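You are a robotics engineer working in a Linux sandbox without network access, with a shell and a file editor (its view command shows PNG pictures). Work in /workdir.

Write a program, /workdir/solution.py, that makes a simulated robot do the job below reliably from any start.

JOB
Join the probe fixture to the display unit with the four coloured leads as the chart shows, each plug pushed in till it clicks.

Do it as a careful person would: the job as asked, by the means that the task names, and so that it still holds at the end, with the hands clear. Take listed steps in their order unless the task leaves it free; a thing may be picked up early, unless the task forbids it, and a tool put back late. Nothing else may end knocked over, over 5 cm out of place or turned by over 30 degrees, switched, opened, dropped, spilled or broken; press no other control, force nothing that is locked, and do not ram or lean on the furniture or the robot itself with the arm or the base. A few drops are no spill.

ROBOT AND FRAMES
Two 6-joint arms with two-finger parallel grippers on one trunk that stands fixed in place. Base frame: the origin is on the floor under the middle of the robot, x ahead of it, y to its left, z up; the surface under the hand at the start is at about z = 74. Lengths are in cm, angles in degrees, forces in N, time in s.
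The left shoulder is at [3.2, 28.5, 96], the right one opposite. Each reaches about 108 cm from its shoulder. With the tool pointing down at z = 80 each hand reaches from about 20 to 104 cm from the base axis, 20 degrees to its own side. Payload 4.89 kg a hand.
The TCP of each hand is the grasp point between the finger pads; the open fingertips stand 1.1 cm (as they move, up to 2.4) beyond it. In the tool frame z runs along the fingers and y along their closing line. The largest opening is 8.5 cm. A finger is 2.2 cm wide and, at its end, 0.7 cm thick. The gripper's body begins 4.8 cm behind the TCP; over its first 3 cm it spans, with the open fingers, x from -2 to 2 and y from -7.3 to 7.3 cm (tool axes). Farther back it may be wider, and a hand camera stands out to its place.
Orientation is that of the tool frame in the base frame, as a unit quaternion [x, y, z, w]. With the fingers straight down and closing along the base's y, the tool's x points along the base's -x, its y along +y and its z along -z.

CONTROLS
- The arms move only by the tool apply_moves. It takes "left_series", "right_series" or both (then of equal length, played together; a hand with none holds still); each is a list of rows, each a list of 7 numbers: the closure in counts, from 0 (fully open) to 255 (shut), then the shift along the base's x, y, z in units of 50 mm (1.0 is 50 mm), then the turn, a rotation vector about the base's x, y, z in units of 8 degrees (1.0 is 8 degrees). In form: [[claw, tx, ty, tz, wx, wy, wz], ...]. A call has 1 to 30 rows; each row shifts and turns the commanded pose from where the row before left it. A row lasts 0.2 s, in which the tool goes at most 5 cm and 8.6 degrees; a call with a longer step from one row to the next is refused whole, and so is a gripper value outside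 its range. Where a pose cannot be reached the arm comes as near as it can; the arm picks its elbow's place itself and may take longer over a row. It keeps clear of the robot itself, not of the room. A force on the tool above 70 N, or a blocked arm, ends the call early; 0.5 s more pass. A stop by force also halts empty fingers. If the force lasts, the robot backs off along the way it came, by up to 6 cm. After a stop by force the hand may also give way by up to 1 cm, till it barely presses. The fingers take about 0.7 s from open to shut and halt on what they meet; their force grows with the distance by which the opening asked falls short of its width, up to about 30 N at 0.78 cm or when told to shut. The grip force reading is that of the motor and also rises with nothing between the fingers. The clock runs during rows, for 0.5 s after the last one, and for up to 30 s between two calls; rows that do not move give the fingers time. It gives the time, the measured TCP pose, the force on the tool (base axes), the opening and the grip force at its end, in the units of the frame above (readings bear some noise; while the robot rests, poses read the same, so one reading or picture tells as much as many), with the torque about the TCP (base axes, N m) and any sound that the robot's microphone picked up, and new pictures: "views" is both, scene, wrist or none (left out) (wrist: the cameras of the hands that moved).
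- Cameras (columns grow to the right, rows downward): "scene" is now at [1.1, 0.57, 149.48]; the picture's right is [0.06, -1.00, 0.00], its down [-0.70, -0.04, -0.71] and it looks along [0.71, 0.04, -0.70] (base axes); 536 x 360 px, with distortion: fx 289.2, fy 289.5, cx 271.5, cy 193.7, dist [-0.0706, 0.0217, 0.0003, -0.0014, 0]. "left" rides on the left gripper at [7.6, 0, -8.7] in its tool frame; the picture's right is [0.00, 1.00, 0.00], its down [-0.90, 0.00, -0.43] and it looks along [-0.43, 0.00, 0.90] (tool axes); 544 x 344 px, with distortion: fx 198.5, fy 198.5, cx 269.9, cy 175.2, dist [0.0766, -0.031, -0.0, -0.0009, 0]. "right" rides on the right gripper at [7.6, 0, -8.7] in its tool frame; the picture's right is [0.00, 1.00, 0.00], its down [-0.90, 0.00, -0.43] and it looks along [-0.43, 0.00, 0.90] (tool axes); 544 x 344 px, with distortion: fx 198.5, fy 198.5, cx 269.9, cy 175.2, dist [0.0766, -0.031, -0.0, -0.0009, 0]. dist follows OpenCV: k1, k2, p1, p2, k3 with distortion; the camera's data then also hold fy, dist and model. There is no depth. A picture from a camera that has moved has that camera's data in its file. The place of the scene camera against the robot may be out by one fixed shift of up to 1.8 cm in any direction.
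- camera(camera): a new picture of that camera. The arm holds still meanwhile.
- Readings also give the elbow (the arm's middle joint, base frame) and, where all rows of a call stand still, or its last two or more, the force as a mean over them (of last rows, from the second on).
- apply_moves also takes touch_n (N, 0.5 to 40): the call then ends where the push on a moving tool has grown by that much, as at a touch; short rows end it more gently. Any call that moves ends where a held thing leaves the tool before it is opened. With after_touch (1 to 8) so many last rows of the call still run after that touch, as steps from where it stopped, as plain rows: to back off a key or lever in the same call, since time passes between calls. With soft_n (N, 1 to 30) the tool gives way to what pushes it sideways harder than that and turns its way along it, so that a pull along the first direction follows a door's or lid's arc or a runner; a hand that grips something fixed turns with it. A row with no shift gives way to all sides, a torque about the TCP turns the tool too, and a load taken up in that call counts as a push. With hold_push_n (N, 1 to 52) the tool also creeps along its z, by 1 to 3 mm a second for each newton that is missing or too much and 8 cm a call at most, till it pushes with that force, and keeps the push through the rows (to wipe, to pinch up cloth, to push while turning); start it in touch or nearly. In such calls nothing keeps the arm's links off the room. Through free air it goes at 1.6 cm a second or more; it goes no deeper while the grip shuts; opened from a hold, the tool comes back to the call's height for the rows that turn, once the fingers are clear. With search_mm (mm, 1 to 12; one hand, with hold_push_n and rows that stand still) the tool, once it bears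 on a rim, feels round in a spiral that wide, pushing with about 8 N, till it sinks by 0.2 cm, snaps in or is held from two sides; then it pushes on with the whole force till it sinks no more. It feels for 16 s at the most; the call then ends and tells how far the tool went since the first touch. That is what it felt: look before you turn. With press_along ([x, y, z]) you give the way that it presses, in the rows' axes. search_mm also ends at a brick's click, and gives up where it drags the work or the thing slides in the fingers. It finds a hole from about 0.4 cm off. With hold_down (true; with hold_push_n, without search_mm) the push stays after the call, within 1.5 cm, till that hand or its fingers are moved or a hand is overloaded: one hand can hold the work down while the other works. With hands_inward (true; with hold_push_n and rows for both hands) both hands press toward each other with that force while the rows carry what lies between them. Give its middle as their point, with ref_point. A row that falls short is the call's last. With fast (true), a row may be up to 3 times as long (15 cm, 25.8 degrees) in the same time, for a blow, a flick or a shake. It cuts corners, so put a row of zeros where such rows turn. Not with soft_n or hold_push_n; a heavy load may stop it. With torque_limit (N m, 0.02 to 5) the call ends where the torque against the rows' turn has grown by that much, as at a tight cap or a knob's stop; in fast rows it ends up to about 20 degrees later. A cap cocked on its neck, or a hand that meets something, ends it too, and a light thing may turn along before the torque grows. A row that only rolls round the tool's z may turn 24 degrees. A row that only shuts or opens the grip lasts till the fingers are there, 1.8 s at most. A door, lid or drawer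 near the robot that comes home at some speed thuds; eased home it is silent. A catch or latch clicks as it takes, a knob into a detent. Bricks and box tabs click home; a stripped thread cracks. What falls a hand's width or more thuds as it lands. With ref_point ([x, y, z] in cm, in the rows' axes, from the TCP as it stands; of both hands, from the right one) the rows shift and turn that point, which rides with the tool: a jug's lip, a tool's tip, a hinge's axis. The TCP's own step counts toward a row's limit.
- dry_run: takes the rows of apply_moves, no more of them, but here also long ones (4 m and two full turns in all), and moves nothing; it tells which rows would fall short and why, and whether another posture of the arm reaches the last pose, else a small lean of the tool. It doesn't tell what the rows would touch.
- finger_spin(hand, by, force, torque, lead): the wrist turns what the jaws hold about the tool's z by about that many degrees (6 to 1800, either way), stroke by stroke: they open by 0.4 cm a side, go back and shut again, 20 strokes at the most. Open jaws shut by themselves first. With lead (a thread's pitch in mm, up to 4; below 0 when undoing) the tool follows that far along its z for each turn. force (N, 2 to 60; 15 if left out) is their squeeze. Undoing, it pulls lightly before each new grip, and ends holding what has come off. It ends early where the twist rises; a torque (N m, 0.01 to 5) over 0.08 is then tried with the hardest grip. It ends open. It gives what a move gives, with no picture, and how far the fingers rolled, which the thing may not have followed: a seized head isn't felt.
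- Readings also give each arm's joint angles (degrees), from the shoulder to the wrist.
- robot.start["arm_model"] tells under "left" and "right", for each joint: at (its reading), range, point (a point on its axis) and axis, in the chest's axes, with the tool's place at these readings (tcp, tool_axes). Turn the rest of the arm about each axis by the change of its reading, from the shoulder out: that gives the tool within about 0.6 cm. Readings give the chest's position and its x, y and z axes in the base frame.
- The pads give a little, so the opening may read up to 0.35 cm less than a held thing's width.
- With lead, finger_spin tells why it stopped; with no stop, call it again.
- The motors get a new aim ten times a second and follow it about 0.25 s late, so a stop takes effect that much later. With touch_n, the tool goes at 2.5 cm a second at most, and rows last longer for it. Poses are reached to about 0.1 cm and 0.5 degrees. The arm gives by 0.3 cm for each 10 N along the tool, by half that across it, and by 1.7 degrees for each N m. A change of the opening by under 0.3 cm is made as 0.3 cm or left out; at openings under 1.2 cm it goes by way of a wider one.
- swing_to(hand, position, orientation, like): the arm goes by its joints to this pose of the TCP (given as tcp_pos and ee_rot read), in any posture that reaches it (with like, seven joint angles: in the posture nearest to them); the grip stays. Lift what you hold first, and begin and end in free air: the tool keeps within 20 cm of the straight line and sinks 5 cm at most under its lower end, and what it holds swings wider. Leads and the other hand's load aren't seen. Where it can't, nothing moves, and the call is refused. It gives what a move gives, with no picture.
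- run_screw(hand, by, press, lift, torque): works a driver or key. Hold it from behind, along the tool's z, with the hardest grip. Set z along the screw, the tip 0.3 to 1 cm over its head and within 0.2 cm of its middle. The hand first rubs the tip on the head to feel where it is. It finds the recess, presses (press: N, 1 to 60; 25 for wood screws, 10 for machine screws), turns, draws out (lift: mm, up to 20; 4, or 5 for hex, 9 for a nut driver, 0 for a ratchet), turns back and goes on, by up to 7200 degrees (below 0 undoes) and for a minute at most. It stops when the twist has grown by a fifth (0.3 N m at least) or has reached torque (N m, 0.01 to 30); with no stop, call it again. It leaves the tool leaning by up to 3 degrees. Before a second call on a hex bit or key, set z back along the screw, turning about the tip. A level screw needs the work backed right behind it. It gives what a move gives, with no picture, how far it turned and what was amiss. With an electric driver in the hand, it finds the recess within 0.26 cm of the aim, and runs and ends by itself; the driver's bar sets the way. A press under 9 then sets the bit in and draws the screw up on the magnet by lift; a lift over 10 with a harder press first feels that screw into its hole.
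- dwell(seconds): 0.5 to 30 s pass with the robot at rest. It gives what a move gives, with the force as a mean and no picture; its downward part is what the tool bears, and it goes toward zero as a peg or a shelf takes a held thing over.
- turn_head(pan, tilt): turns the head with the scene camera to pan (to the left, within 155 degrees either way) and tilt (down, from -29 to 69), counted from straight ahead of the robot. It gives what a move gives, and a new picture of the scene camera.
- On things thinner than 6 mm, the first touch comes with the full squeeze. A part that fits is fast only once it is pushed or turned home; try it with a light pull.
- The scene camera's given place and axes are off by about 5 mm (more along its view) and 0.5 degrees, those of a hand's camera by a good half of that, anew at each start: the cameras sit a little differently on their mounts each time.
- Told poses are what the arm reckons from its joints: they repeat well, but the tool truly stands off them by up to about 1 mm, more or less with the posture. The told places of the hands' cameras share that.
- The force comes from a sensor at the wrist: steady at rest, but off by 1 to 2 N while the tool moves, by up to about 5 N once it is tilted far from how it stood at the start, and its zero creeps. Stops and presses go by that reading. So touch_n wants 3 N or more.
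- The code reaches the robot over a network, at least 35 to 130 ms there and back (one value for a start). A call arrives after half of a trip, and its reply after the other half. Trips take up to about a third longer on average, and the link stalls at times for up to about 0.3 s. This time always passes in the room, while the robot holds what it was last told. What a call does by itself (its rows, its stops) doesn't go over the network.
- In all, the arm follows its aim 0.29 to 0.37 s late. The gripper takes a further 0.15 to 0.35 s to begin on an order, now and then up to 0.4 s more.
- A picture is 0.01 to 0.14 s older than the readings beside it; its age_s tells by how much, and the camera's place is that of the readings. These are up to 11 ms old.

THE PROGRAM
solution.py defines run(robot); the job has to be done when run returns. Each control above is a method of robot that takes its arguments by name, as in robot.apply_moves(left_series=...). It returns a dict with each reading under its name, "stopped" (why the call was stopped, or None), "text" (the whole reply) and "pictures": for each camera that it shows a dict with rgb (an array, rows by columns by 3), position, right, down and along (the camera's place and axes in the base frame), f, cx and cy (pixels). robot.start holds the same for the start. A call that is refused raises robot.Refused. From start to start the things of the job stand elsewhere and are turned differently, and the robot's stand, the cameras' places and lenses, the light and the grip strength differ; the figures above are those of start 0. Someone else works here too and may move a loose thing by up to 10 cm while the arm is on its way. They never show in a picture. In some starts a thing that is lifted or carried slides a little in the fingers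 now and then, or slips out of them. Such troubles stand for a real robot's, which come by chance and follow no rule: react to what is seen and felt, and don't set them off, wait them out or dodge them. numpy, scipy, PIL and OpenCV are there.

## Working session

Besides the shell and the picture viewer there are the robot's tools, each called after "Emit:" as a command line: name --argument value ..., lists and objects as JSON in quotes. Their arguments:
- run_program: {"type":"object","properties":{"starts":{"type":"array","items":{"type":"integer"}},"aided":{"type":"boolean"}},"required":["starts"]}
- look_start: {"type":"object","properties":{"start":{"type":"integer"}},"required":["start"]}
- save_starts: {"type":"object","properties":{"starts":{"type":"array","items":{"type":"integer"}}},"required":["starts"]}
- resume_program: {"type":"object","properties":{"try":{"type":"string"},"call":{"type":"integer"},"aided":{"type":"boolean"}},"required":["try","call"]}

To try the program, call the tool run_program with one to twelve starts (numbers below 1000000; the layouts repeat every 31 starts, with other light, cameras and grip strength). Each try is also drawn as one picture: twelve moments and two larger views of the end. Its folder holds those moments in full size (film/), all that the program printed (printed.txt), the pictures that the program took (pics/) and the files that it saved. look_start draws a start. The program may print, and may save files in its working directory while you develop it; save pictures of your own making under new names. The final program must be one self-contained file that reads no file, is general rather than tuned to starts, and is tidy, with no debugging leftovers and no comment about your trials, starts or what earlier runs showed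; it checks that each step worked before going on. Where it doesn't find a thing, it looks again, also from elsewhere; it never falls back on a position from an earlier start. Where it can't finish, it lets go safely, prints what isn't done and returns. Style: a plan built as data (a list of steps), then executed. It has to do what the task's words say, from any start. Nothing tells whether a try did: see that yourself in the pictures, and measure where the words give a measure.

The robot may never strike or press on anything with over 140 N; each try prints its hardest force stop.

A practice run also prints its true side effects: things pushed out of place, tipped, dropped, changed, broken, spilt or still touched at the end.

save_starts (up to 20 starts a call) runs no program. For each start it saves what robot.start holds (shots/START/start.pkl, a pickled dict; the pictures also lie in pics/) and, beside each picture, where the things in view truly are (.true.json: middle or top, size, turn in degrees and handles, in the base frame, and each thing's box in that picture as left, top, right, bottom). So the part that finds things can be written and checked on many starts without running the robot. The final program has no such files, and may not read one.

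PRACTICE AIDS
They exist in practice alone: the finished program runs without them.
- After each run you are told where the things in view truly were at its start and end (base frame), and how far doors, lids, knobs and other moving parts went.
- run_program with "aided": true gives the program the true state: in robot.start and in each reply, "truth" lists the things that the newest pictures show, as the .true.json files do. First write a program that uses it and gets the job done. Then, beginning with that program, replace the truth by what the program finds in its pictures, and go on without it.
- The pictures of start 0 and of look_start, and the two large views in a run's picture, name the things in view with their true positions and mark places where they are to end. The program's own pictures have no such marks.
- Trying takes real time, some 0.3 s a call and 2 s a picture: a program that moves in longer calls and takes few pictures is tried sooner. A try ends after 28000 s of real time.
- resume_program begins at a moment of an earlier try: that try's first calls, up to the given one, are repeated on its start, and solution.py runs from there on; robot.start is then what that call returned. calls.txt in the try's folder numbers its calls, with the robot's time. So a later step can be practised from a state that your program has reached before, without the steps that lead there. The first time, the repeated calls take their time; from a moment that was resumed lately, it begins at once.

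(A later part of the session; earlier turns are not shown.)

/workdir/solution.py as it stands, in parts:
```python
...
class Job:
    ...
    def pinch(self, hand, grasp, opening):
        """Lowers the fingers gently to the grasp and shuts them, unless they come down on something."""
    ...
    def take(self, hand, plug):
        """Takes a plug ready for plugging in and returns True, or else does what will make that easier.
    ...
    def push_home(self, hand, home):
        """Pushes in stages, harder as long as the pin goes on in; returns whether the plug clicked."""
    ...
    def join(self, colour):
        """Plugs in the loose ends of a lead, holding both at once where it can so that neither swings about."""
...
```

Emit:
run_program --starts '[26,27,28,18,25,21,23]'

```text
start 26: the program ran to its end; ended at 468 s after 276 calls; force stops 0; side effects: none; picture: runs/023_start26/film.png
truly, at the start (base frame, cm): red lead middle [63.8, -5.0, 74.3]; red plug middle [63.8, 24.6, 74.7], turned -3.0 degrees; red plug middle [64.4, -34.5, 74.7], turned 1.0 degrees; yellow lead middle [65.8, 12.0, 74.4]; yellow plug middle [68.7, 40.9, 74.7], turned 2.0 degrees; yellow plug middle [59.0, -16.3, 74.7], turned 173.0 degrees; blue lead middle [73.7, 6.4, 74.3]; blue plug middle [74.0, 35.9, 74.7], turned 180.0 degrees; blue plug middle [74.0, -23.2, 74.7], turned 0.0 degrees; green lead middle [59.1, 2.9, 74.3]; green plug middle [61.4, 32.4, 74.7], turned 175.0 degrees; green plug middle [56.8, -26.5, 74.7], turned -4.0 degrees
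truly, at the end (base frame, cm): red lead middle [67.0, 4.0, 75.7]; red plug middle [80.8, 20.8, 78.0], turned -32.0 degrees; red plug middle [80.6, -5.3, 78.0], turned 120.0 degrees; yellow lead middle [66.8, 4.0, 75.9]; yellow plug middle [81.6, 16.3, 78.0], turned 99.0 degrees; yellow plug middle [80.6, -0.7, 78.0], turned 93.0 degrees; blue lead middle [67.6, -0.6, 75.6]; blue plug middle [82.3, 11.8, 78.0], turned 98.0 degrees; blue plug middle [80.7, -14.5, 78.0], turned 92.0 degrees; green lead middle [66.7, -2.2, 75.9]; green plug middle [83.1, 7.2, 77.9], turned 94.0 degrees; green plug middle [80.6, -9.9, 78.0], turned 107.0 degrees; display unit middle [88.6, -7.5, 83.2], turned -90.0 degrees
All four leads are plugged in as the chart shows.

start 27: the program ran to its end; ended at 450 s after 278 calls; force stops 0; side effects: none; picture: runs/023_start27/film.png
truly, at the start (base frame, cm): red lead middle [60.5, -18.6, 74.3]; red plug middle [56.5, 10.7, 74.7], turned 8.0 degrees; red plug middle [64.5, -47.9, 74.7], turned 8.0 degrees; yellow lead middle [46.6, -8.3, 74.3]; yellow plug middle [47.1, 21.2, 74.7], turned 0.0 degrees; yellow plug middle [46.3, -37.8, 74.7], turned -1.0 degrees; blue lead middle [62.4, -1.1, 74.4]; blue plug middle [61.9, 28.4, 74.7], turned -178.0 degrees; blue plug middle [63.7, -30.6, 74.7], turned 3.0 degrees; green lead middle [61.2, -3.9, 74.3]; green plug middle [54.8, 24.9, 74.7], turned -168.0 degrees; green plug middle [67.7, -32.7, 74.7], turned 13.0 degrees; display unit middle [78.5, -17.5, 83.2], turned -90.0 degrees; probe fixture middle [83.9, 8.4, 81.3], turned -86.0 degrees
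truly, at the end (base frame, cm): red lead middle [58.0, -3.3, 75.6]; red plug middle [72.1, 14.5, 78.0], turned 51.0 degrees; red plug middle [70.6, -15.3, 78.0], turned 172.0 degrees; yellow lead middle [56.6, -0.1, 75.8]; yellow plug middle [72.3, 10.0, 78.0], turned 36.0 degrees; yellow plug middle [70.6, -10.7, 78.0], turned 103.0 degrees; blue lead middle [58.5, -8.1, 75.5]; blue plug middle [72.6, 5.4, 78.0], turned 91.0 degrees; blue plug middle [70.7, -24.5, 78.0], turned 92.0 degrees; green lead middle [57.0, -9.5, 75.7]; green plug middle [72.9, 0.8, 78.0], turned -61.0 degrees; green plug middle [70.7, -19.9, 78.0], turned -104.0 degrees; display unit middle [78.6, -17.5, 83.2], turned -89.0 degrees
All four leads are plugged in as the chart shows.

start 28: the program ran to its end; ended at 631 s after 385 calls; force stops 0; side effects: none; picture: runs/023_start28/film.png
truly, at the start (base frame, cm): red lead middle [66.9, 8.7, 74.3]; red plug middle [71.1, 37.9, 74.7], turned -8.0 degrees; red plug middle [62.6, -20.5, 74.7], turned -8.0 degrees; yellow lead middle [57.5, 3.7, 74.4]; yellow plug middle [62.7, 32.7, 74.7], turned 169.0 degrees; yellow plug middle [50.8, -24.8, 74.7], turned -16.0 degrees; blue lead middle [69.0, -13.2, 74.3]; blue plug middle [74.0, 16.0, 74.7], turned 171.0 degrees; blue plug middle [64.6, -42.4, 74.7], turned -9.0 degrees; green lead middle [53.6, -4.5, 74.3]; green plug middle [55.4, 24.9, 74.7], turned 175.0 degrees; green plug middle [53.9, -33.8, 74.7], turned -8.0 degrees
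truly, at the end (base frame, cm): red lead middle [64.5, -0.4, 75.7]; red plug middle [80.3, 15.5, 78.0], turned -72.0 degrees; red plug middle [75.7, -10.3, 78.0], turned -91.0 degrees; yellow lead middle [64.7, -1.4, 75.9]; yellow plug middle [81.6, 11.1, 78.0], turned 104.0 degrees; yellow plug middle [75.6, -5.7, 78.0], turned 93.0 degrees; blue lead middle [69.1, -7.2, 76.4]; blue plug middle [82.9, 6.6, 78.0], turned 105.0 degrees; blue plug middle [75.8, -19.6, 78.0], turned 93.0 degrees; green lead middle [65.1, -5.2, 75.7]; green plug middle [84.2, 2.2, 78.0], turned -72.0 degrees; green plug middle [75.7, -14.9, 78.0], turned -117.0 degrees; wiring chart middle [82.7, -44.9, 87.3], turned -91.0 degrees; display unit middle [83.7, -12.5, 83.2], turned -89.0 degrees
join red: the red plug has slid in the fingers
All four leads are plugged in as the chart shows.

start 18: the program ran to its end; ended at 509 s after 294 calls; force stops 0; side effects: none; picture: runs/023_start18/film.png
truly, at the start (base frame, cm): red lead middle [73.0, 3.7, 74.3]; red plug middle [74.4, 33.2, 74.7], turned -2.0 degrees; red plug middle [71.7, -25.7, 74.7], turned 2.0 degrees; yellow lead middle [55.5, -2.3, 74.3]; yellow plug middle [49.8, 26.7, 74.7], turned 12.0 degrees; yellow plug middle [61.5, -31.3, 74.7], turned 11.0 degrees; blue lead middle [72.3, -8.1, 74.4]; blue plug middle [70.1, 21.3, 74.7], turned -176.0 degrees; blue plug middle [74.7, -37.5, 74.7], turned 4.0 degrees; green lead middle [58.9, 9.7, 74.4]; green plug middle [60.7, 39.2, 74.7], turned -4.0 degrees; green plug middle [56.4, -19.7, 74.7], turned 174.0 degrees; display unit middle [83.5, -12.5, 83.2], turned -90.0 degrees
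truly, at the end (base frame, cm): red lead middle [66.2, -3.6, 76.0]; red plug middle [76.5, 13.5, 78.0], turned -51.0 degrees; red plug middle [75.6, -10.4, 78.0], turned -89.0 degrees; yellow lead middle [62.9, -1.5, 75.8]; yellow plug middle [79.0, 9.6, 77.9], turned -49.0 degrees; yellow plug middle [75.6, -5.7, 78.0], turned 106.0 degrees; blue lead middle [66.0, -8.9, 75.6]; blue plug middle [81.4, 5.8, 78.0], turned 121.0 degrees; blue plug middle [75.8, -19.6, 78.0], turned 93.0 degrees; green lead middle [65.1, -7.1, 75.9]; green plug middle [83.9, 1.8, 78.0], turned -58.0 degrees; green plug middle [75.7, -15.0, 78.0], turned -91.0 degrees; display unit middle [83.6, -12.5, 83.2], turned -89.0 degrees
All four leads are plugged in as the chart shows.

start 25: the program ran to its end; ended at 443 s after 267 calls; force stops 0; side effects: none; picture: runs/023_start25/film.png
truly, at the start (base frame, cm): red lead middle [68.7, 5.2, 74.3]; red plug middle [72.7, 34.5, 74.7], turned -7.0 degrees; red plug middle [64.8, -24.1, 74.7], turned -7.0 degrees; yellow lead middle [61.1, 6.1, 74.3]; yellow plug middle [63.6, 35.5, 74.7], turned -4.0 degrees; yellow plug middle [58.7, -23.4, 74.7], turned -5.0 degrees; blue lead middle [81.0, 22.6, 74.3]; blue plug middle [82.5, 52.1, 74.7], turned 178.0 degrees; blue plug middle [80.1, -7.0, 74.7], turned -2.0 degrees; green lead middle [76.2, 12.8, 74.3]; green plug middle [74.4, 42.3, 74.7], turned -177.0 degrees; green plug middle [78.0, -16.7, 74.7], turned 4.0 degrees
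truly, at the end (base frame, cm): red lead middle [75.7, 19.6, 75.6]; red plug middle [93.1, 33.0, 78.0], turned -80.0 degrees; red plug middle [85.7, 4.7, 78.0], turned 103.0 degrees; yellow lead middle [74.7, 20.6, 75.8]; yellow plug middle [92.9, 28.4, 78.0], turned -76.0 degrees; yellow plug middle [85.6, 9.3, 78.0], turned 97.0 degrees; blue lead middle [75.5, 10.7, 75.6]; blue plug middle [92.7, 23.8, 78.0], turned 86.0 degrees; blue plug middle [85.7, -4.5, 78.0], turned 93.0 degrees; green lead middle [74.6, 12.2, 75.8]; green plug middle [92.5, 19.2, 78.0], turned 86.0 degrees; green plug middle [85.7, 0.1, 78.0], turned 91.0 degrees; display unit middle [93.6, 2.5, 83.2], turned -90.0 degrees
All four leads are plugged in as the chart shows.

start 21: the program ran to its end; ended at 450 s after 282 calls; force stops 0; side effects: none; picture: runs/023_start21/film.png
truly, at the start (base frame, cm): red lead middle [77.3, -5.6, 74.3]; red plug middle [80.2, 23.8, 74.7], turned -5.0 degrees; red plug middle [74.4, -35.0, 74.7], turned -3.0 degrees; yellow lead middle [66.6, 15.8, 74.3]; yellow plug middle [69.5, 45.0, 74.7], turned -5.0 degrees; yellow plug middle [65.1, -13.1, 74.7], turned -170.0 degrees; blue lead middle [77.3, 5.0, 74.4]; blue plug middle [77.9, 34.4, 74.7], turned 179.0 degrees; blue plug middle [83.7, -23.1, 74.7], turned 27.0 degrees; green lead middle [65.0, -4.7, 74.4]; green plug middle [69.4, 24.1, 74.7], turned -24.0 degrees; green plug middle [61.4, -34.0, 74.7], turned 173.0 degrees
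truly, at the end (base frame, cm): red lead middle [72.8, 5.8, 75.6]; red plug middle [84.8, 23.9, 78.0], turned -85.0 degrees; red plug middle [85.6, -5.3, 78.0], turned 101.0 degrees; yellow lead middle [70.6, 7.0, 75.8]; yellow plug middle [84.6, 19.3, 78.0], turned 87.0 degrees; yellow plug middle [85.6, -0.7, 78.0], turned 92.0 degrees; blue lead middle [72.3, 3.4, 75.7]; blue plug middle [84.5, 14.7, 78.0], turned 87.0 degrees; blue plug middle [85.6, -14.4, 77.9], turned 95.0 degrees; green lead middle [70.7, 3.2, 75.7]; green plug middle [84.3, 10.1, 78.0], turned -91.0 degrees; green plug middle [85.6, -9.8, 78.0], turned -91.0 degrees; display unit middle [93.5, -7.5, 83.2], turned -90.0 degrees
All four leads are plugged in as the chart shows.

start 23: the program ran to its end; ended at 446 s after 266 calls; force stops 0; side effects: none; picture: runs/023_start23/film.png
truly, at the start (base frame, cm): red lead middle [68.8, 24.1, 74.4]; red plug middle [72.4, 53.3, 74.7], turned 169.0 degrees; red plug middle [64.0, -4.9, 74.7], turned -11.0 degrees; yellow lead middle [55.8, 4.3, 74.3]; yellow plug middle [59.3, 33.6, 74.8], turned -26.0 degrees; yellow plug middle [53.0, -25.0, 74.7], turned -6.0 degrees; blue lead middle [66.9, 6.6, 74.4]; blue plug middle [66.1, 35.9, 74.7], turned -180.0 degrees; blue plug middle [66.3, -22.8, 74.7], turned -1.0 degrees; green lead middle [59.4, 13.8, 74.3]; green plug middle [56.9, 43.3, 74.7], turned 6.0 degrees; green plug middle [62.1, -15.6, 74.7], turned 7.0 degrees
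truly, at the end (base frame, cm): red lead middle [63.2, 19.0, 75.6]; red plug middle [78.1, 33.5, 78.0], turned 83.0 degrees; red plug middle [75.6, 4.8, 78.0], turned 91.0 degrees; yellow lead middle [61.9, 18.5, 75.7]; yellow plug middle [77.7, 28.9, 78.0], turned -94.0 degrees; yellow plug middle [75.6, 9.4, 78.0], turned -92.0 degrees; blue lead middle [63.2, 11.9, 75.4]; blue plug middle [77.3, 24.4, 78.0], turned -94.0 degrees; blue plug middle [75.6, -4.4, 78.0], turned -92.0 degrees; green lead middle [61.3, 10.1, 75.7]; green plug middle [76.9, 19.8, 78.0], turned 52.0 degrees; green plug middle [75.6, 0.2, 78.0], turned 109.0 degrees; display unit middle [83.6, 2.5, 83.2], turned -90.0 degrees
All four leads are plugged in as the chart shows.
```

```bash
cd /workdir && cp dev/final_v1.py solution.py; cat > dev/odd.sh <<'EOF'
cd /workdir; for d in "$@"; do echo "== $d"; grep -v -E "cords_(beside|across).*-> \{\}|seek|lead_order|pinch.* l20 .*opening 1\.[3-5]|take.*-> True|push_home.*-> True|heard: a snap|join.*-> None" $d/log.txt | sed -E 's/ \. / /; s/ +/ /g' | cut -c1-190; done
EOF
sh dev/odd.sh runs/023*
```

```text
== runs/023_start18
 55.7 #61 cords_beside Plug(green [ 56.3 -19.7] h-97) 0.00 -> {yellow: [ 57.84 -18.92 74.44]}
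 64.8 #67 pinch right Pose([ 56.31 -19.72 74.78] h-97 l0 r0) 2.20 -> None opening 1.40 dz 0.05
 64.8 #67 free_spot right -0.16 -> Pose([ 62.34 -18.73 74.94] h-97 l-0 r0)
 75.8 #71 take right Plug(green [ 56.4 -19.6] h-94) -> False
130.7 #100 | heard: snap
166.4 #115 | heard: snap
184.3 #128 cords_beside Plug(red [ 71.7 -25.6] h-87) 0.00 -> {blue: [ 72.79 -25.29 74.44]}
195.0 #132 pinch right Pose([ 71.66 -25.56 74.78] h-87 l0 r0) 2.20 -> None opening 1.49 dz -0.07
195.0 #132 free_spot right 0.30 -> Pose([ 68.77 -23.66 74.82] h-87 l1 r0)
205.0 #136 take right Plug(red [ 71.4 -25.4] h-90) -> False
261.4 #165 | heard: snap
294.9 #181 | heard: snap
351.6 #216 | heard: snap
386.3 #231 | heard: snap
449.7 #265 | heard: snap
484.6 #281 | heard: snap
== runs/023_start21
 86.8 #75 | heard: snap
116.2 #90 | heard: snap
132.0 #104 cords_beside Plug(green [69.5 24.1] h67) 0.00 -> {yellow: [67.88 23.43 74.45]}
137.9 #108 pinch left Pose([69.53 24.14 74.78] h67 l0 r0) 2.20 -> None opening 1.40 dz -0.03
137.9 #108 free_spot left -0.11 -> Pose([72.54 23.08 74.85] h67 l-0 r0)
147.7 #112 take left Plug(green [69.4 24.3] h73) -> False
195.2 #141 | heard: snap
227.1 #156 | heard: snap
286.7 #190 | heard: snap
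318.3 #205 | heard: snap
341.1 #222 pinch right Pose([ 83.59 -22.92 74.6 ] h116 l10 r0) 2.80 -> None opening 1.40 dz -0.05
341.1 #222 free_spot right 179.96 -> Pose([ 81.66 -25.06 74.65] h116 l11 r0)
351.0 #226 take right Plug(blue [ 83.6 -23.2] h-63) -> False
395.7 #255 | heard: snap
428.1 #270 | heard: snap
== runs/023_start23
 91.8 #75 | heard: snap
122.3 #90 | heard: snap
179.1 #124 | heard: snap
212.7 #139 | heard: snap
228.3 #152 cords_beside Plug(yellow [59.2 33.6] h79) 0.00 -> {green: [57.54 32.39 74.44]}
234.8 #156 pinch left Pose([59.21 33.58 74.78] h79 l0 r0) 2.20 -> None opening 1.49 dz 0.07
234.8 #156 free_spot left 0.02 -> Pose([61.21 34.6 74.96] h79 l0 r0)
244.5 #160 take left Plug(yellow [59.3 33.6] h77) -> False
293.6 #189 | heard: snap
326.0 #204 | heard: snap
386.2 #238 | heard: snap
421.1 #254 | heard: snap
== runs/023_start25
 89.8 #76 | heard: snap
122.6 #91 | heard: snap
138.8 #104 cords_beside Plug(red [72.7 34.5] h82) 0.00 -> {green: [73.95 33.95 74.44]}
144.7 #108 pinch left Pose([72.72 34.51 74.78] h82 l0 r0) 2.20 -> None opening 1.48 dz 0.00
144.7 #108 free_spot left 0.03 -> Pose([70.71 34.46 74.89] h82 l-0 r0)
153.9 #112 take left Plug(red [72.8 34.6] h80) -> False
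202.4 #141 | heard: snap
234.0 #156 | heard: snap
292.0 #190 | heard: snap
327.1 #206 | heard: snap
386.8 #240 | heard: snap
419.8 #255 | heard: snap
== runs/023_start26
 88.5 #75 | heard: snap
121.3 #91 | heard: snap
181.3 #125 | heard: snap
215.8 #140 | heard: snap
241.4 #160 cords_beside Plug(yellow [ 59.2 -16.4] h-100) 0.00 -> {green: [ 57.98 -16.25 74.44]}
250.6 #166 pinch right Pose([ 59.2 -16.44 74.78] h-100 l0 r0) 2.20 -> None opening 1.40 dz -0.04
250.6 #166 free_spot right 0.15 -> Pose([ 62.22 -17.4 74.85] h-100 l1 r0)
260.5 #170 take right Plug(yellow [ 59.2 -16.5] h-97) -> False
313.9 #199 | heard: snap
348.1 #214 | heard: snap
410.0 #248 | heard: snap
446.6 #264 | heard: snap
== runs/023_start27
 48.0 #60 cords_beside Plug(red [56.4 10.7] h98) 0.00 -> {green: [57.74 10.57 74.44]}
 54.0 #64 pinch left Pose([56.39 10.69 74.78] h98 l0 r0) 2.20 -> None opening 1.47 dz -0.02
 54.0 #64 free_spot left 0.23 -> Pose([54.38 10.72 74.87] h98 l0 r0)
 63.6 #68 take left Plug(red [56.6 10.6] h94) -> False
113.7 #97 | heard: snap
145.4 #113 | heard: snap
205.8 #148 | heard: snap
240.7 #164 | heard: snap
297.9 #198 | heard: snap
332.2 #214 | heard: snap
393.4 #249 | heard: snap
426.4 #265 | heard: snap
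== runs/023_start28
 90.3 #75 | heard: snap
126.2 #91 | heard: snap
183.2 #126 | heard: snap
218.3 #142 | heard: snap
245.0 #163 cords_beside Plug(red [ 59.5 -19.8] h-103) 0.00 -> {blue: [ 58.24 -19.61 74.45], green: [ 59.67 -18.37 74.45]}
252.5 #169 cord_grasp right blue Plug(red [ 59.5 -19.8] h-103) 12 -> Pose([ 62.68 -21.42 74.3 ] h-20 l0 r0)
252.5 #169 draw_goal blue Pose([ 62.68 -21.42 74.3 ] h-20 l0 r0) -164.55 -> Pose([ 56.9 -23.02 74.3 ] h-20 l0 r0)
259.8 #173 pinch right Pose([ 62.68 -21.42 74.3 ] h-20 l0 r0) 2.80 -> None opening 0.26 dz 0.01
264.8 #176 draw_cord right blue Plug(red [ 59.5 -19.8] h-103) -164.55 -> None
264.8 #176 take right Plug(red [ 59.3 -20.1] h-107) -> False
281.4 #191 cords_beside Plug(red [ 59.3 -19.8] h-107) 0.80 -> {blue: [ 58.41 -18.1 74.45], green: [ 59.92 -18.22 74.45]}
288.8 #197 cord_grasp right blue Plug(red [ 59.3 -19.8] h-107) 12 -> Pose([ 62.75 -21.42 74.3 ] h-20 l0 r0)
288.8 #197 draw_goal blue Pose([ 62.75 -21.42 74.3 ] h-20 l0 r0) 134.35 -> Pose([ 58.56 -17.13 74.3 ] h-20 l0 r0)
295.9 #201 pinch right Pose([ 62.75 -21.42 74.3 ] h-20 l0 r0) 2.80 -> None opening 0.26 dz 0.02
301.3 #204 draw_cord right blue Plug(red [ 59.3 -19.8] h-107) 134.35 -> None
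301.3 #204 take right Plug(red [ 59.2 -20.1] h-107) -> False
354.7 #233 | heard: snap
389.5 #250 push_home right Pose([ 75.16 -10.35 78.55] h-0 l22 r0) -> False
401.2 #256 push_home right Pose([ 75.16 -10.35 78.33] h-0 l22 r0) -> False
413.0 #262 push_home right Pose([ 75.16 -10.35 78.77] h-0 l22 r0) -> False
421.1 #267 join red TROUBLE the red plug has slid in the fingers
421.1 #267 free_spot right 0.00 -> Pose([ 69.2 -10.07 75.32] h-0 l22 r0)
452.7 #290 cords_beside Plug(red [ 68.8 -12.3] h21) 0.00 -> {green: [ 68.47 -13.73 74.44]}
460.2 #294 pinch right Pose([ 68.77 -12.34 74.78] h21 l0 r0) 2.20 -> None opening 1.39 dz 0.04
460.2 #294 free_spot right 0.06 -> Pose([ 64.78 -18.27 74.93] h21 l-0 r0)
471.6 #298 take right Plug(red [ 69.1 -12.2] h17) -> False
511.9 #322 | heard: snap
573.5 #356 | heard: snap
607.8 #372 | heard: snap
```

```bash
cd /workdir; ls; wc -l dev/master.py dev/final_v1.py solution.py; diff -q solution.py dev/final_v1.py; python dev/lint.py; ls runs | tail -15
```

```text
__pycache__
dev
pics
runs
shots
solution.py
start0
v
  1516 dev/master.py
  1462 dev/final_v1.py
  1462 solution.py
  4440 total
unused top ['run']
021_start26
021_start27
021_start28
021_start29
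021_start30
022_start18
022_start26
022_start27
023_start18
023_start21
023_start23
023_start25
023_start26
023_start27
023_start28
```

```bash
cd /workdir; sed -n 1,420p dev/master.py
```

```text
"""Joins the probe fixture to the display unit with four leads, as the wiring chart shows.

Lengths are in cm, angles in degrees, forces in N; places are in the robot's base frame.
"""
import copy
import itertools
from collections import Counter, namedtuple
from contextlib import contextmanager

import cv2
import numpy as np
from scipy.optimize import least_squares
from scipy.spatial.transform import Rotation

HANDS = ("left", "right")
SIDE = {"left": 1.0, "right": -1.0}
COLOURS = ("red", "yellow", "blue", "green")
UP = np.array([0.0, 0.0, 1.0])
BENCH_Z = 74.0

# Both units: a front panel with a row of sockets.
PANEL_HEIGHT = 6.7
SOCKET_PITCH, SOCKET_HEIGHT = 4.6, 4.0
SOCKET_OFFSETS = SOCKET_PITCH * np.array([1.5, 0.5, -0.5, -1.5])

# A plug: pin, coloured barrel, black strain relief, cord.
BARREL_HALF, BARREL_RADIUS = 1.5, 0.75
RELIEF_LENGTH = 1.2
CORD_RADIUS, CORD_LENGTH = 0.25, 54.0


class Trouble(Exception):
    """A step did not work."""


# ---------------------------------------------------------------- geometry

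def level(heading):
    """Level unit vector(s) with this heading."""
    a = np.radians(heading)
    return np.stack([np.cos(a), np.sin(a), np.zeros_like(a)], -1)


def heading_of(v):
    return float(np.degrees(np.arctan2(v[1], v[0])))


def wrap(angle):
    return (angle + 180.0) % 360.0 - 180.0


def lattice(*axes):
    """All combinations of the given values, one to a row."""
    return np.stack(np.meshgrid(*axes, indexing="ij"), -1).reshape(-1, len(axes)).astype(float)


def place(local, origin, heading):
    """Base-frame places of points given as (ahead, left, up) from origin(s) with heading(s)."""
    local, origin = np.asarray(local, float), np.asarray(origin, float)
    heading = np.asarray(heading, float)
    axes = np.stack([level(heading), level(heading + 90), np.broadcast_to(UP, heading.shape + (3,))], -2)
    return local @ axes + (origin[..., None, :] if local.ndim > 1 else origin)


def tool_axes(heading, lean, roll=0.0):
    """Tool frame with the fingers down, their tips leaning towards the heading, the camera behind."""
    down = np.diag([-1.0, 1.0, -1.0])
    return Rotation.from_euler("ZXY", [heading, roll, -lean], degrees=True).as_matrix() @ down


class View:
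    """One picture with its camera's place and lens."""

    def __init__(self, picture):
        self.rgb = np.asarray(picture["rgb"])[..., :3].astype(np.float32)
        self.position = np.array(picture["position"], float)
        told = np.array([picture["right"], picture["down"], picture["along"]], float).T
        self.axes = Rotation.from_matrix(told).as_matrix()
        self.lens = np.array([[picture["f"], 0, picture["cx"]],
                              [0, picture.get("fy", picture["f"]), picture["cy"]], [0, 0, 1.0]])
        self.dist = np.array(picture.get("dist", np.zeros(5)), float)

    def shifted(self, mount):
        """This view with a shift and a turn (camera axes) of the camera on its mount."""
        view = copy.copy(self)
        view.position = self.position + self.axes @ mount[:3]
        view.axes = self.axes @ Rotation.from_rotvec(mount[3:], degrees=True).as_matrix()
        return view

    def project(self, points):
        """Pixels of base-frame points; far outside the picture for points out of view."""
        q = (np.asarray(points, float) - self.position) @ self.axes
        depth = np.maximum(q[..., 2], 1e-3)
        x, y = q[..., 0] / depth, q[..., 1] / depth
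        r2 = x * x + y * y
        k1, k2, p1, p2, k3 = self.dist
        gain = 1 + r2 * (k1 + r2 * (k2 + r2 * k3))
        u = (x * gain + 2 * p1 * x * y + p2 * (r2 + 2 * x * x)) * self.lens[0, 0] + self.lens[0, 2]
        v = (y * gain + p1 * (r2 + 2 * y * y) + 2 * p2 * x * y) * self.lens[1, 1] + self.lens[1, 2]
        return np.where((r2 < 2.8)[..., None], np.stack([u, v], -1), -1e3)

    def rays(self, pixels):
        pixels = np.asarray(pixels, float)
        flat = cv2.undistortPoints(pixels.reshape(-1, 1, 2), self.lens, self.dist).reshape(-1, 2)
        return (np.c_[flat, np.ones(len(flat))] @ self.axes.T).reshape(pixels.shape[:-1] + (3,))

    def on_plane(self, pixels, point, normal=UP):
        """Where the pixels' rays meet a plane."""
        rays = self.rays(pixels)
        return self.position + rays * (((point - self.position) @ normal) / (rays @ normal))[..., None]

    def sample(self, image, points, outside=0.0):
        """Values of a picture-sized image at base-frame points."""
        pixels = self.project(points).astype(np.float32)
        flat = pixels.reshape(-1, 2)
        padded = np.zeros((-(-len(flat) // 1024) * 1024, 2), np.float32)
        padded[:len(flat)] = flat
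        values = cv2.remap(image, padded.reshape(-1, 1024, 2), None, cv2.INTER_LINEAR,
                           borderMode=cv2.BORDER_CONSTANT, borderValue=(outside,) * 4)
        return values.reshape((-1,) + image.shape[2:])[:len(flat)].reshape(pixels.shape[:-1] + image.shape[2:])


def smooth(image, sigma):
    return cv2.GaussianBlur(image, (0, 0), sigma)


def ramp(x, low, high):
    return np.clip((x - low) / (high - low), 0, 1).astype(np.float32)


# ---------------------------------------------------------------- colours

# Each lead's colour against the bench top, as logarithms of red/green and of blue/green.
CHROMA = {"red": (0.87, 0.0), "yellow": (0.14, -1.0), "blue": (-0.4, 0.63), "green": (-0.62, -0.35)}


def bench_colour(view):
    """The bench top's colour in this picture: the commonest of the light, slightly warm colours."""
    spots = lattice(np.arange(45, 100, 0.7), np.arange(-55, 65, 0.7), [BENCH_Z])
    seen = view.sample(smooth(view.rgb, 1.0), spots, -1e3)
    seen = seen[seen.min(1) > 0]
    if len(seen) < 100:
        seen = view.rgb.reshape(-1, 3)
    seen = seen[seen.sum(1) >= 0.65 * np.percentile(seen.sum(1), 85)]
    warmth = (seen[:, 1] + 8) / (seen[:, 2] + 8)
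    return np.median(seen[warmth >= np.percentile(warmth, 40)], 0)


def tones(view, blur=0.0):
    """Logarithm of each pixel's colour against the bench top's."""
    rgb = smooth(view.rgb, blur) if blur else view.rgb
    return np.log((rgb + 6) / (bench_colour(view) + 6)).astype(np.float32)


def colour_share(tone, colour):
    """How much of this lead colour each pixel shows, about 1 on a plug."""
    a, b = CHROMA[colour]
    red, blue = tone[..., 0] - tone[..., 1], tone[..., 2] - tone[..., 1]
    along, across = (a * red + b * blue) / (a * a + b * b), np.abs(a * blue - b * red) / (a * a + b * b)
    return np.maximum(along, 0) * ramp(across - 0.3 * along, 0.25, 0.05) * ramp(tone.max(-1), -1.7, -1.3)


def bare_bench(tone):
    """How much each pixel looks like the bare bench top, lit or in shadow."""
    tone = smooth(tone, 1.0)
    tint = np.hypot(tone[..., 0] - tone[..., 1], tone[..., 2] - tone[..., 1])
    return ramp(tint, 0.12, 0.07) * ramp(tone[..., 1], -1.0, -0.7)


# ---------------------------------------------------------------- the units and the chart

CHART_TILT = 27.0
CHART_ROWS = 3.6 + 5.35 * np.arange(4)
# Outlines as boxes: (ahead from, to), half width, (up from, to).
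OUTLINES = {
    "fixture": [((0, 20), 9.5, (-9, PANEL_HEIGHT)), ((2, 19), 8.5, (-9, 14.7))],
    "display": [((0, 13), 9.5, (-9, PANEL_HEIGHT)), ((3.8, 13), 9.5, (-9, 18.5))],
    "chart": [((0.51 * up - 0.5, 19.3), 21.0, (-9, up + 4.5)) for up in np.arange(0, 23, 4.5)],
    "seated plug": [((-4.5, 0), BARREL_RADIUS, (-BARREL_RADIUS, BARREL_RADIUS))],
}


class Thing:
    """A unit, the chart or a seated plug: origin at the foot of its front's middle, heading into it."""

    def __init__(self, name, origin, heading):
        self.name, self.origin, self.heading = name, np.array(origin, float), float(heading)

    def point(self, local):
        return place(local, self.origin, self.heading)

    def local(self, points):
        return (np.asarray(points) - self.origin) @ np.array([level(self.heading), level(self.heading + 90), UP]).T

    def sockets(self):
        return self.point([[0, offset, SOCKET_HEIGHT] for offset in SOCKET_OFFSETS])

    def offset_from(self, other):
        """How far its front stands from that of another sighting of it."""
        return np.linalg.norm(self.sockets() - other.sockets(), axis=1).mean()

    def distance(self, points):
        """From the points to the thing's outline; below 0 inside it."""
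        local = self.local(points)
        nearest = np.full(local.shape[:-1], np.inf)
        for ahead, half_width, up in OUTLINES[self.name]:
            outside = np.maximum([ahead[0], -half_width, up[0]] - local, local - [ahead[1], half_width, up[1]])
            to_box = np.linalg.norm(np.maximum(outside, 0), axis=-1) + np.minimum(outside.max(-1), 0)
            nearest = np.minimum(nearest, to_box)
        return nearest


def on_chart(left, up):
    """Points of the leaning chart's face, as (ahead, left, up) from its foot."""
    grid = lattice(left, up)
    tilt = np.radians(CHART_TILT)
    return np.c_[grid[:, 1] * np.sin(tilt), grid[:, 0], grid[:, 1] * np.cos(tilt)]


def locate(view, name, near=None):
    """A thing's rough place: where its pattern of marked and unmarked spots best fits the picture."""
    tone = tones(view, 0.8)
    dark, blue = ramp(-tone[..., 1], 0.35, 0.8), ramp(tone[..., 2] - tone[..., 0], 0.2, 0.4)
    across = np.linspace(-8, 8, 7)
    if name == "fixture":
        mark, inside = dark * blue, np.r_[lattice([0], across, [0.8, 2.2]), lattice([1, 3.5], across, [PANEL_HEIGHT])]
        borders = [lattice([-1.3], across, [0]), lattice([0], [-11.3, 11.3], [1, 3, 5]),
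                   lattice([7], across, [PANEL_HEIGHT])]
    elif name == "display":
        mark, inside = dark * (1 - blue ** 2), lattice([4], np.linspace(-7.7, 7.7, 5), [9.7, 13.0, 16.6])
        borders = [lattice([2], across, [PANEL_HEIGHT]), lattice([5.5], across, [18.5]),
                   lattice([4], [-10, 10], [10, 13, 16]), lattice([0], across, [1.5])]
    else:
        mark = np.minimum(1.3 * sum(colour_share(tone, colour) for colour in COLOURS), 1)
        inside = on_chart([-8.4, -7.5, -6.5, 0, 6.5, 7.5, 8.4], CHART_ROWS)
        borders = [on_chart([-7.5, 7.5], np.r_[CHART_ROWS - 1.7, CHART_ROWS + 1.7]), on_chart([-10, 10], CHART_ROWS)]
    if near:
        shifts = np.arange(-5, 5.1)
        poses = [*near.origin[:2], near.heading] + lattice(shifts, shifts, np.arange(-15, 16, 5))
    else:
        poses = lattice(np.arange(58, 112, 1.2), np.arange(-65, 65, 1.2), np.arange(-48, 49, 12))
    for spread in (1.5, 0.4, 0.0):
        origins = np.c_[poses[:, :2], np.full(len(poses), BENCH_Z)]
        score = view.sample(mark, place(inside, origins, poses[:, 2])).mean(1)
        for border in borders:
            score -= view.sample(mark, place(border, origins, poses[:, 2]), 1.0).mean(1) * 1.5 / len(borders)
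        best = poses[np.argmax(score)]
        steps = np.linspace(-spread, spread, 9)
        poses = best + lattice(steps, steps, 8 * steps)
    return Thing(name, [best[0], best[1], BENCH_Z], best[2]) if score.max() > 0.4 else None


def panel_grid(thing, left, up):
    """Base-frame points of a unit's front, laid out like a picture of it."""
    return thing.point(lattice([0], left, up)).reshape(len(left), len(up), 3).transpose(1, 0, 2)


def holes_in(view, unit, left, right, reach):
    """Round dark spots on the row of sockets between two offsets, as (contrast, place on the unit's front)."""
    step = 0.08
    grid = panel_grid(unit, np.arange(left + reach + 1, right - reach - 1, -step),
                      SOCKET_HEIGHT + np.arange(reach + 1, -reach - 1, -step))
    grey = view.sample(view.rgb.mean(-1), grid)
    light = np.log(smooth(grey, 0.1 / step) + 10)
    turns = np.radians(np.arange(0, 360, 30))
    ring = np.min([np.roll(light, np.round(0.68 / step * np.array([np.sin(a), np.cos(a)])).astype(int), (0, 1))
                   for a in turns], 0)
    depth = smooth(ring - light, 0.08 / step)
    peaks = np.argwhere((depth == cv2.dilate(depth, np.ones((11, 11)))) & (depth > 0.08))
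    cells = np.indices(grey.shape).transpose(1, 2, 0)
    holes = []
    for peak in peaks[np.argsort(-depth[tuple(peaks.T)])[:14]]:
        centre = peak
        for _ in range(4):
            radius = np.linalg.norm(cells - centre, axis=-1) * step
            rim = np.median(grey[(radius > 0.6) & (radius < 0.72)])
            core = np.median(grey[radius < 0.25])
            weight = (ramp((rim - grey) / max(rim - core, 1.0), 0.3, 0.7) + 1e-9) * (radius < 0.65)
            centre = np.tensordot(weight, cells, 2) / weight.sum()
        holes.append((depth[tuple(peak)], np.tensordot(weight, grid, 2) / weight.sum()))
    return holes


def find_sockets(view, unit, reach):
    """Pixels of the unit's four socket holes, sought within `reach` of their places, or None."""
    holes = holes_in(view, unit, SOCKET_OFFSETS[0], SOCKET_OFFSETS[-1], reach)
    holes.sort(key=lambda hole: -unit.local(hole[1])[1])
    rows = []
    for four in itertools.combinations(holes, 4):
        contrasts, places = zip(*four)
        gaps = np.diff(unit.local(places)[:, 1:], axis=0)
        uneven = np.abs(gaps[0] - 2 * gaps[1] + gaps[2]).max()
        if uneven < 0.4 and np.abs(gaps + [SOCKET_PITCH, 0]).max() < 1.1 and np.ptp(gaps, axis=0).max() < 0.9:
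            rows.append((min(contrasts), places))
    return view.project(max(rows, key=lambda row: row[0])[1]) if rows else None


def fit_unit(unit, sightings):
    """The unit's place and the camera's error on its mount, from (view, hole pixels) pairs."""
    def errors(x):
        sockets = Thing(unit.name, x[:3], x[3]).sockets()
        seen = [(view.shifted(x[4:]).project(sockets) - holes).ravel() / 0.3 for view, holes in sightings]
        return np.r_[np.concatenate(seen), (x[2] - BENCH_Z) / 0.06, x[4:7] / 0.3, x[7:] / 0.35]

    fit = least_squares(errors, np.r_[unit.origin, unit.heading, np.zeros(6)], loss="soft_l1", f_scale=2.0)
    misfit = 0.3 * np.abs(fit.fun[:8 * len(sightings)]).reshape(-1, 8).max(1)
    return Thing(unit.name, fit.x[:3], fit.x[3]), fit.x[4:], misfit


# ---------------------------------------------------------------- moving the hands

HOLD = 2.14     # from the TCP to where a held plug's axis crosses the pads
LEAN = 20.0     # of the tool while it holds a plug
CAMERA_PLACE, CAMERA_TILT = np.array([7.6, 0.0, -8.7]), 25.5


class Pose(namedtuple("Pose", "point heading lean roll", defaults=(LEAN, 0.0))):
    """A hand's pose: its hold point between the fingertips, and the angles of tool_axes."""

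    @property
    def axes(self):
        return tool_axes(self.heading, self.lean, self.roll)

    @property
    def tcp(self):
        return self.point - HOLD * self.axes[:, 2]

    def moved(self, ahead=0.0, left=0.0, up=0.0):
        return self._replace(point=place([ahead, left, up], self.point, self.heading))

    def withdrawn(self, distance):
        return self._replace(point=self.point - distance * self.axes[:, 2])

    def at_height(self, z):
        return self._replace(point=np.r_[self.point[:2], z])

    def blend(self, other, share):
        return Pose(*(a + (b - a) * share for a, b in zip(self, other)))


def looking_at(target, heading, lean, distance):
    """The pose whose hand camera has the target in the middle of its picture."""
    axes = tool_axes(heading, lean)
    camera = target - distance * tool_axes(heading, lean + CAMERA_TILT)[:, 2]
    return Pose(camera + axes @ ([0, 0, HOLD] - CAMERA_PLACE), heading, lean)


def closure_for(opening):
    return int(np.clip(round(255 - 30 * opening), 0, 255))


class Hands:
    """Both arms with their cameras: moves them from pose to pose and keeps the latest readings."""

    def __init__(self, robot):
        self.robot, self.reading = robot, robot.start
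        self.closure = {hand: closure_for(self.opening(hand)) for hand in HANDS}
        self.mount = {hand: np.zeros(6) for hand in HANDS}
        self.aim = {}           # hand: the Pose last asked of it
        for hand in HANDS:
            self.aim[hand] = self.pose(hand)

    def opening(self, hand):
        return self.reading[hand + "_opening"]

    def pose(self, hand):
        axes = Rotation.from_quat(self.reading[hand + "_ee_rot"]).as_matrix()
        heading, roll, lean = Rotation.from_matrix(axes @ np.diag([-1.0, 1.0, -1.0])).as_euler("ZXY", degrees=True)
        if hand in self.aim:
            heading = self.aim[hand].heading + wrap(heading - self.aim[hand].heading)
        return Pose(np.array(self.reading[hand + "_tcp_pos"], float) + HOLD * axes[:, 2], heading, -lean, roll)

    def row(self, hand, start, end):
        turn = Rotation.from_matrix(end.axes @ start.axes.T).as_rotvec(degrees=True)
        return [self.closure[hand], *((end.tcp - start.tcp) / 5).tolist(), *(turn / 8).tolist()]

    def series(self, routes, stride, rest=0, swing=7.0):
        """Rows that take each hand through its poses, the hands keeping pace leg by leg."""
        rows, now = {hand: [] for hand in routes}, dict(self.aim)
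        for leg in range(max(map(len, routes.values()))):
            ends = {hand: route[min(leg, len(route) - 1)] for hand, route in routes.items()}
            count = 1
            for hand, end in ends.items():
                shift = np.linalg.norm(end.point - now[hand].point)
                turn = np.linalg.norm(np.subtract(end[1:], now[hand][1:]))
                count = max(count, int(np.ceil(max(shift / stride, turn / swing))))
            for hand, end in ends.items():
                poses = [now[hand].blend(end, k / count) for k in range(count + 1)]
                rows[hand] += [self.row(hand, a, b) for a, b in zip(poses, poses[1:])]
                now[hand] = end
        return {hand: rows[hand] + [self.row(hand, now[hand], now[hand])] * rest for hand in routes}

    def play(self, routes, stride=4.0, rest=0, **options):
        """Moves along the routes; returns why the move was stopped, or None."""
        rows = self.series(routes, stride, rest)
        stopped = None
        for first in range(0, len(next(iter(rows.values()))), 30):
            self.reading = self.robot.apply_moves(
                **{hand + "_series": series[first:first + 30] for hand, series in rows.items()}, **options)
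            stopped = self.reading["stopped"]
            if stopped:
                break
        for hand, route in routes.items():
            self.aim[hand] = route[-1]
            if stopped or "out of reach" in self.reading["text"]:
                self.aim[hand] = self.pose(hand)
        return stopped

    def reaches(self, hand, *poses):
        """Whether the arm can follow this route from where it is."""
        reply = self.robot.dry_run(**{hand + "_series": self.series({hand: poses}, 30.0, swing=45.0)[hand]})
        return "fall short" not in reply["text"]

    def heard(self, sound):
        return any(line.startswith("heard") and sound in line for line in self.reading["text"].splitlines())

    def move(self, hand, *poses, stride=4.0):
        self.move_together({hand: poses}, stride)

    def move_together(self, routes, stride=4.0):
```

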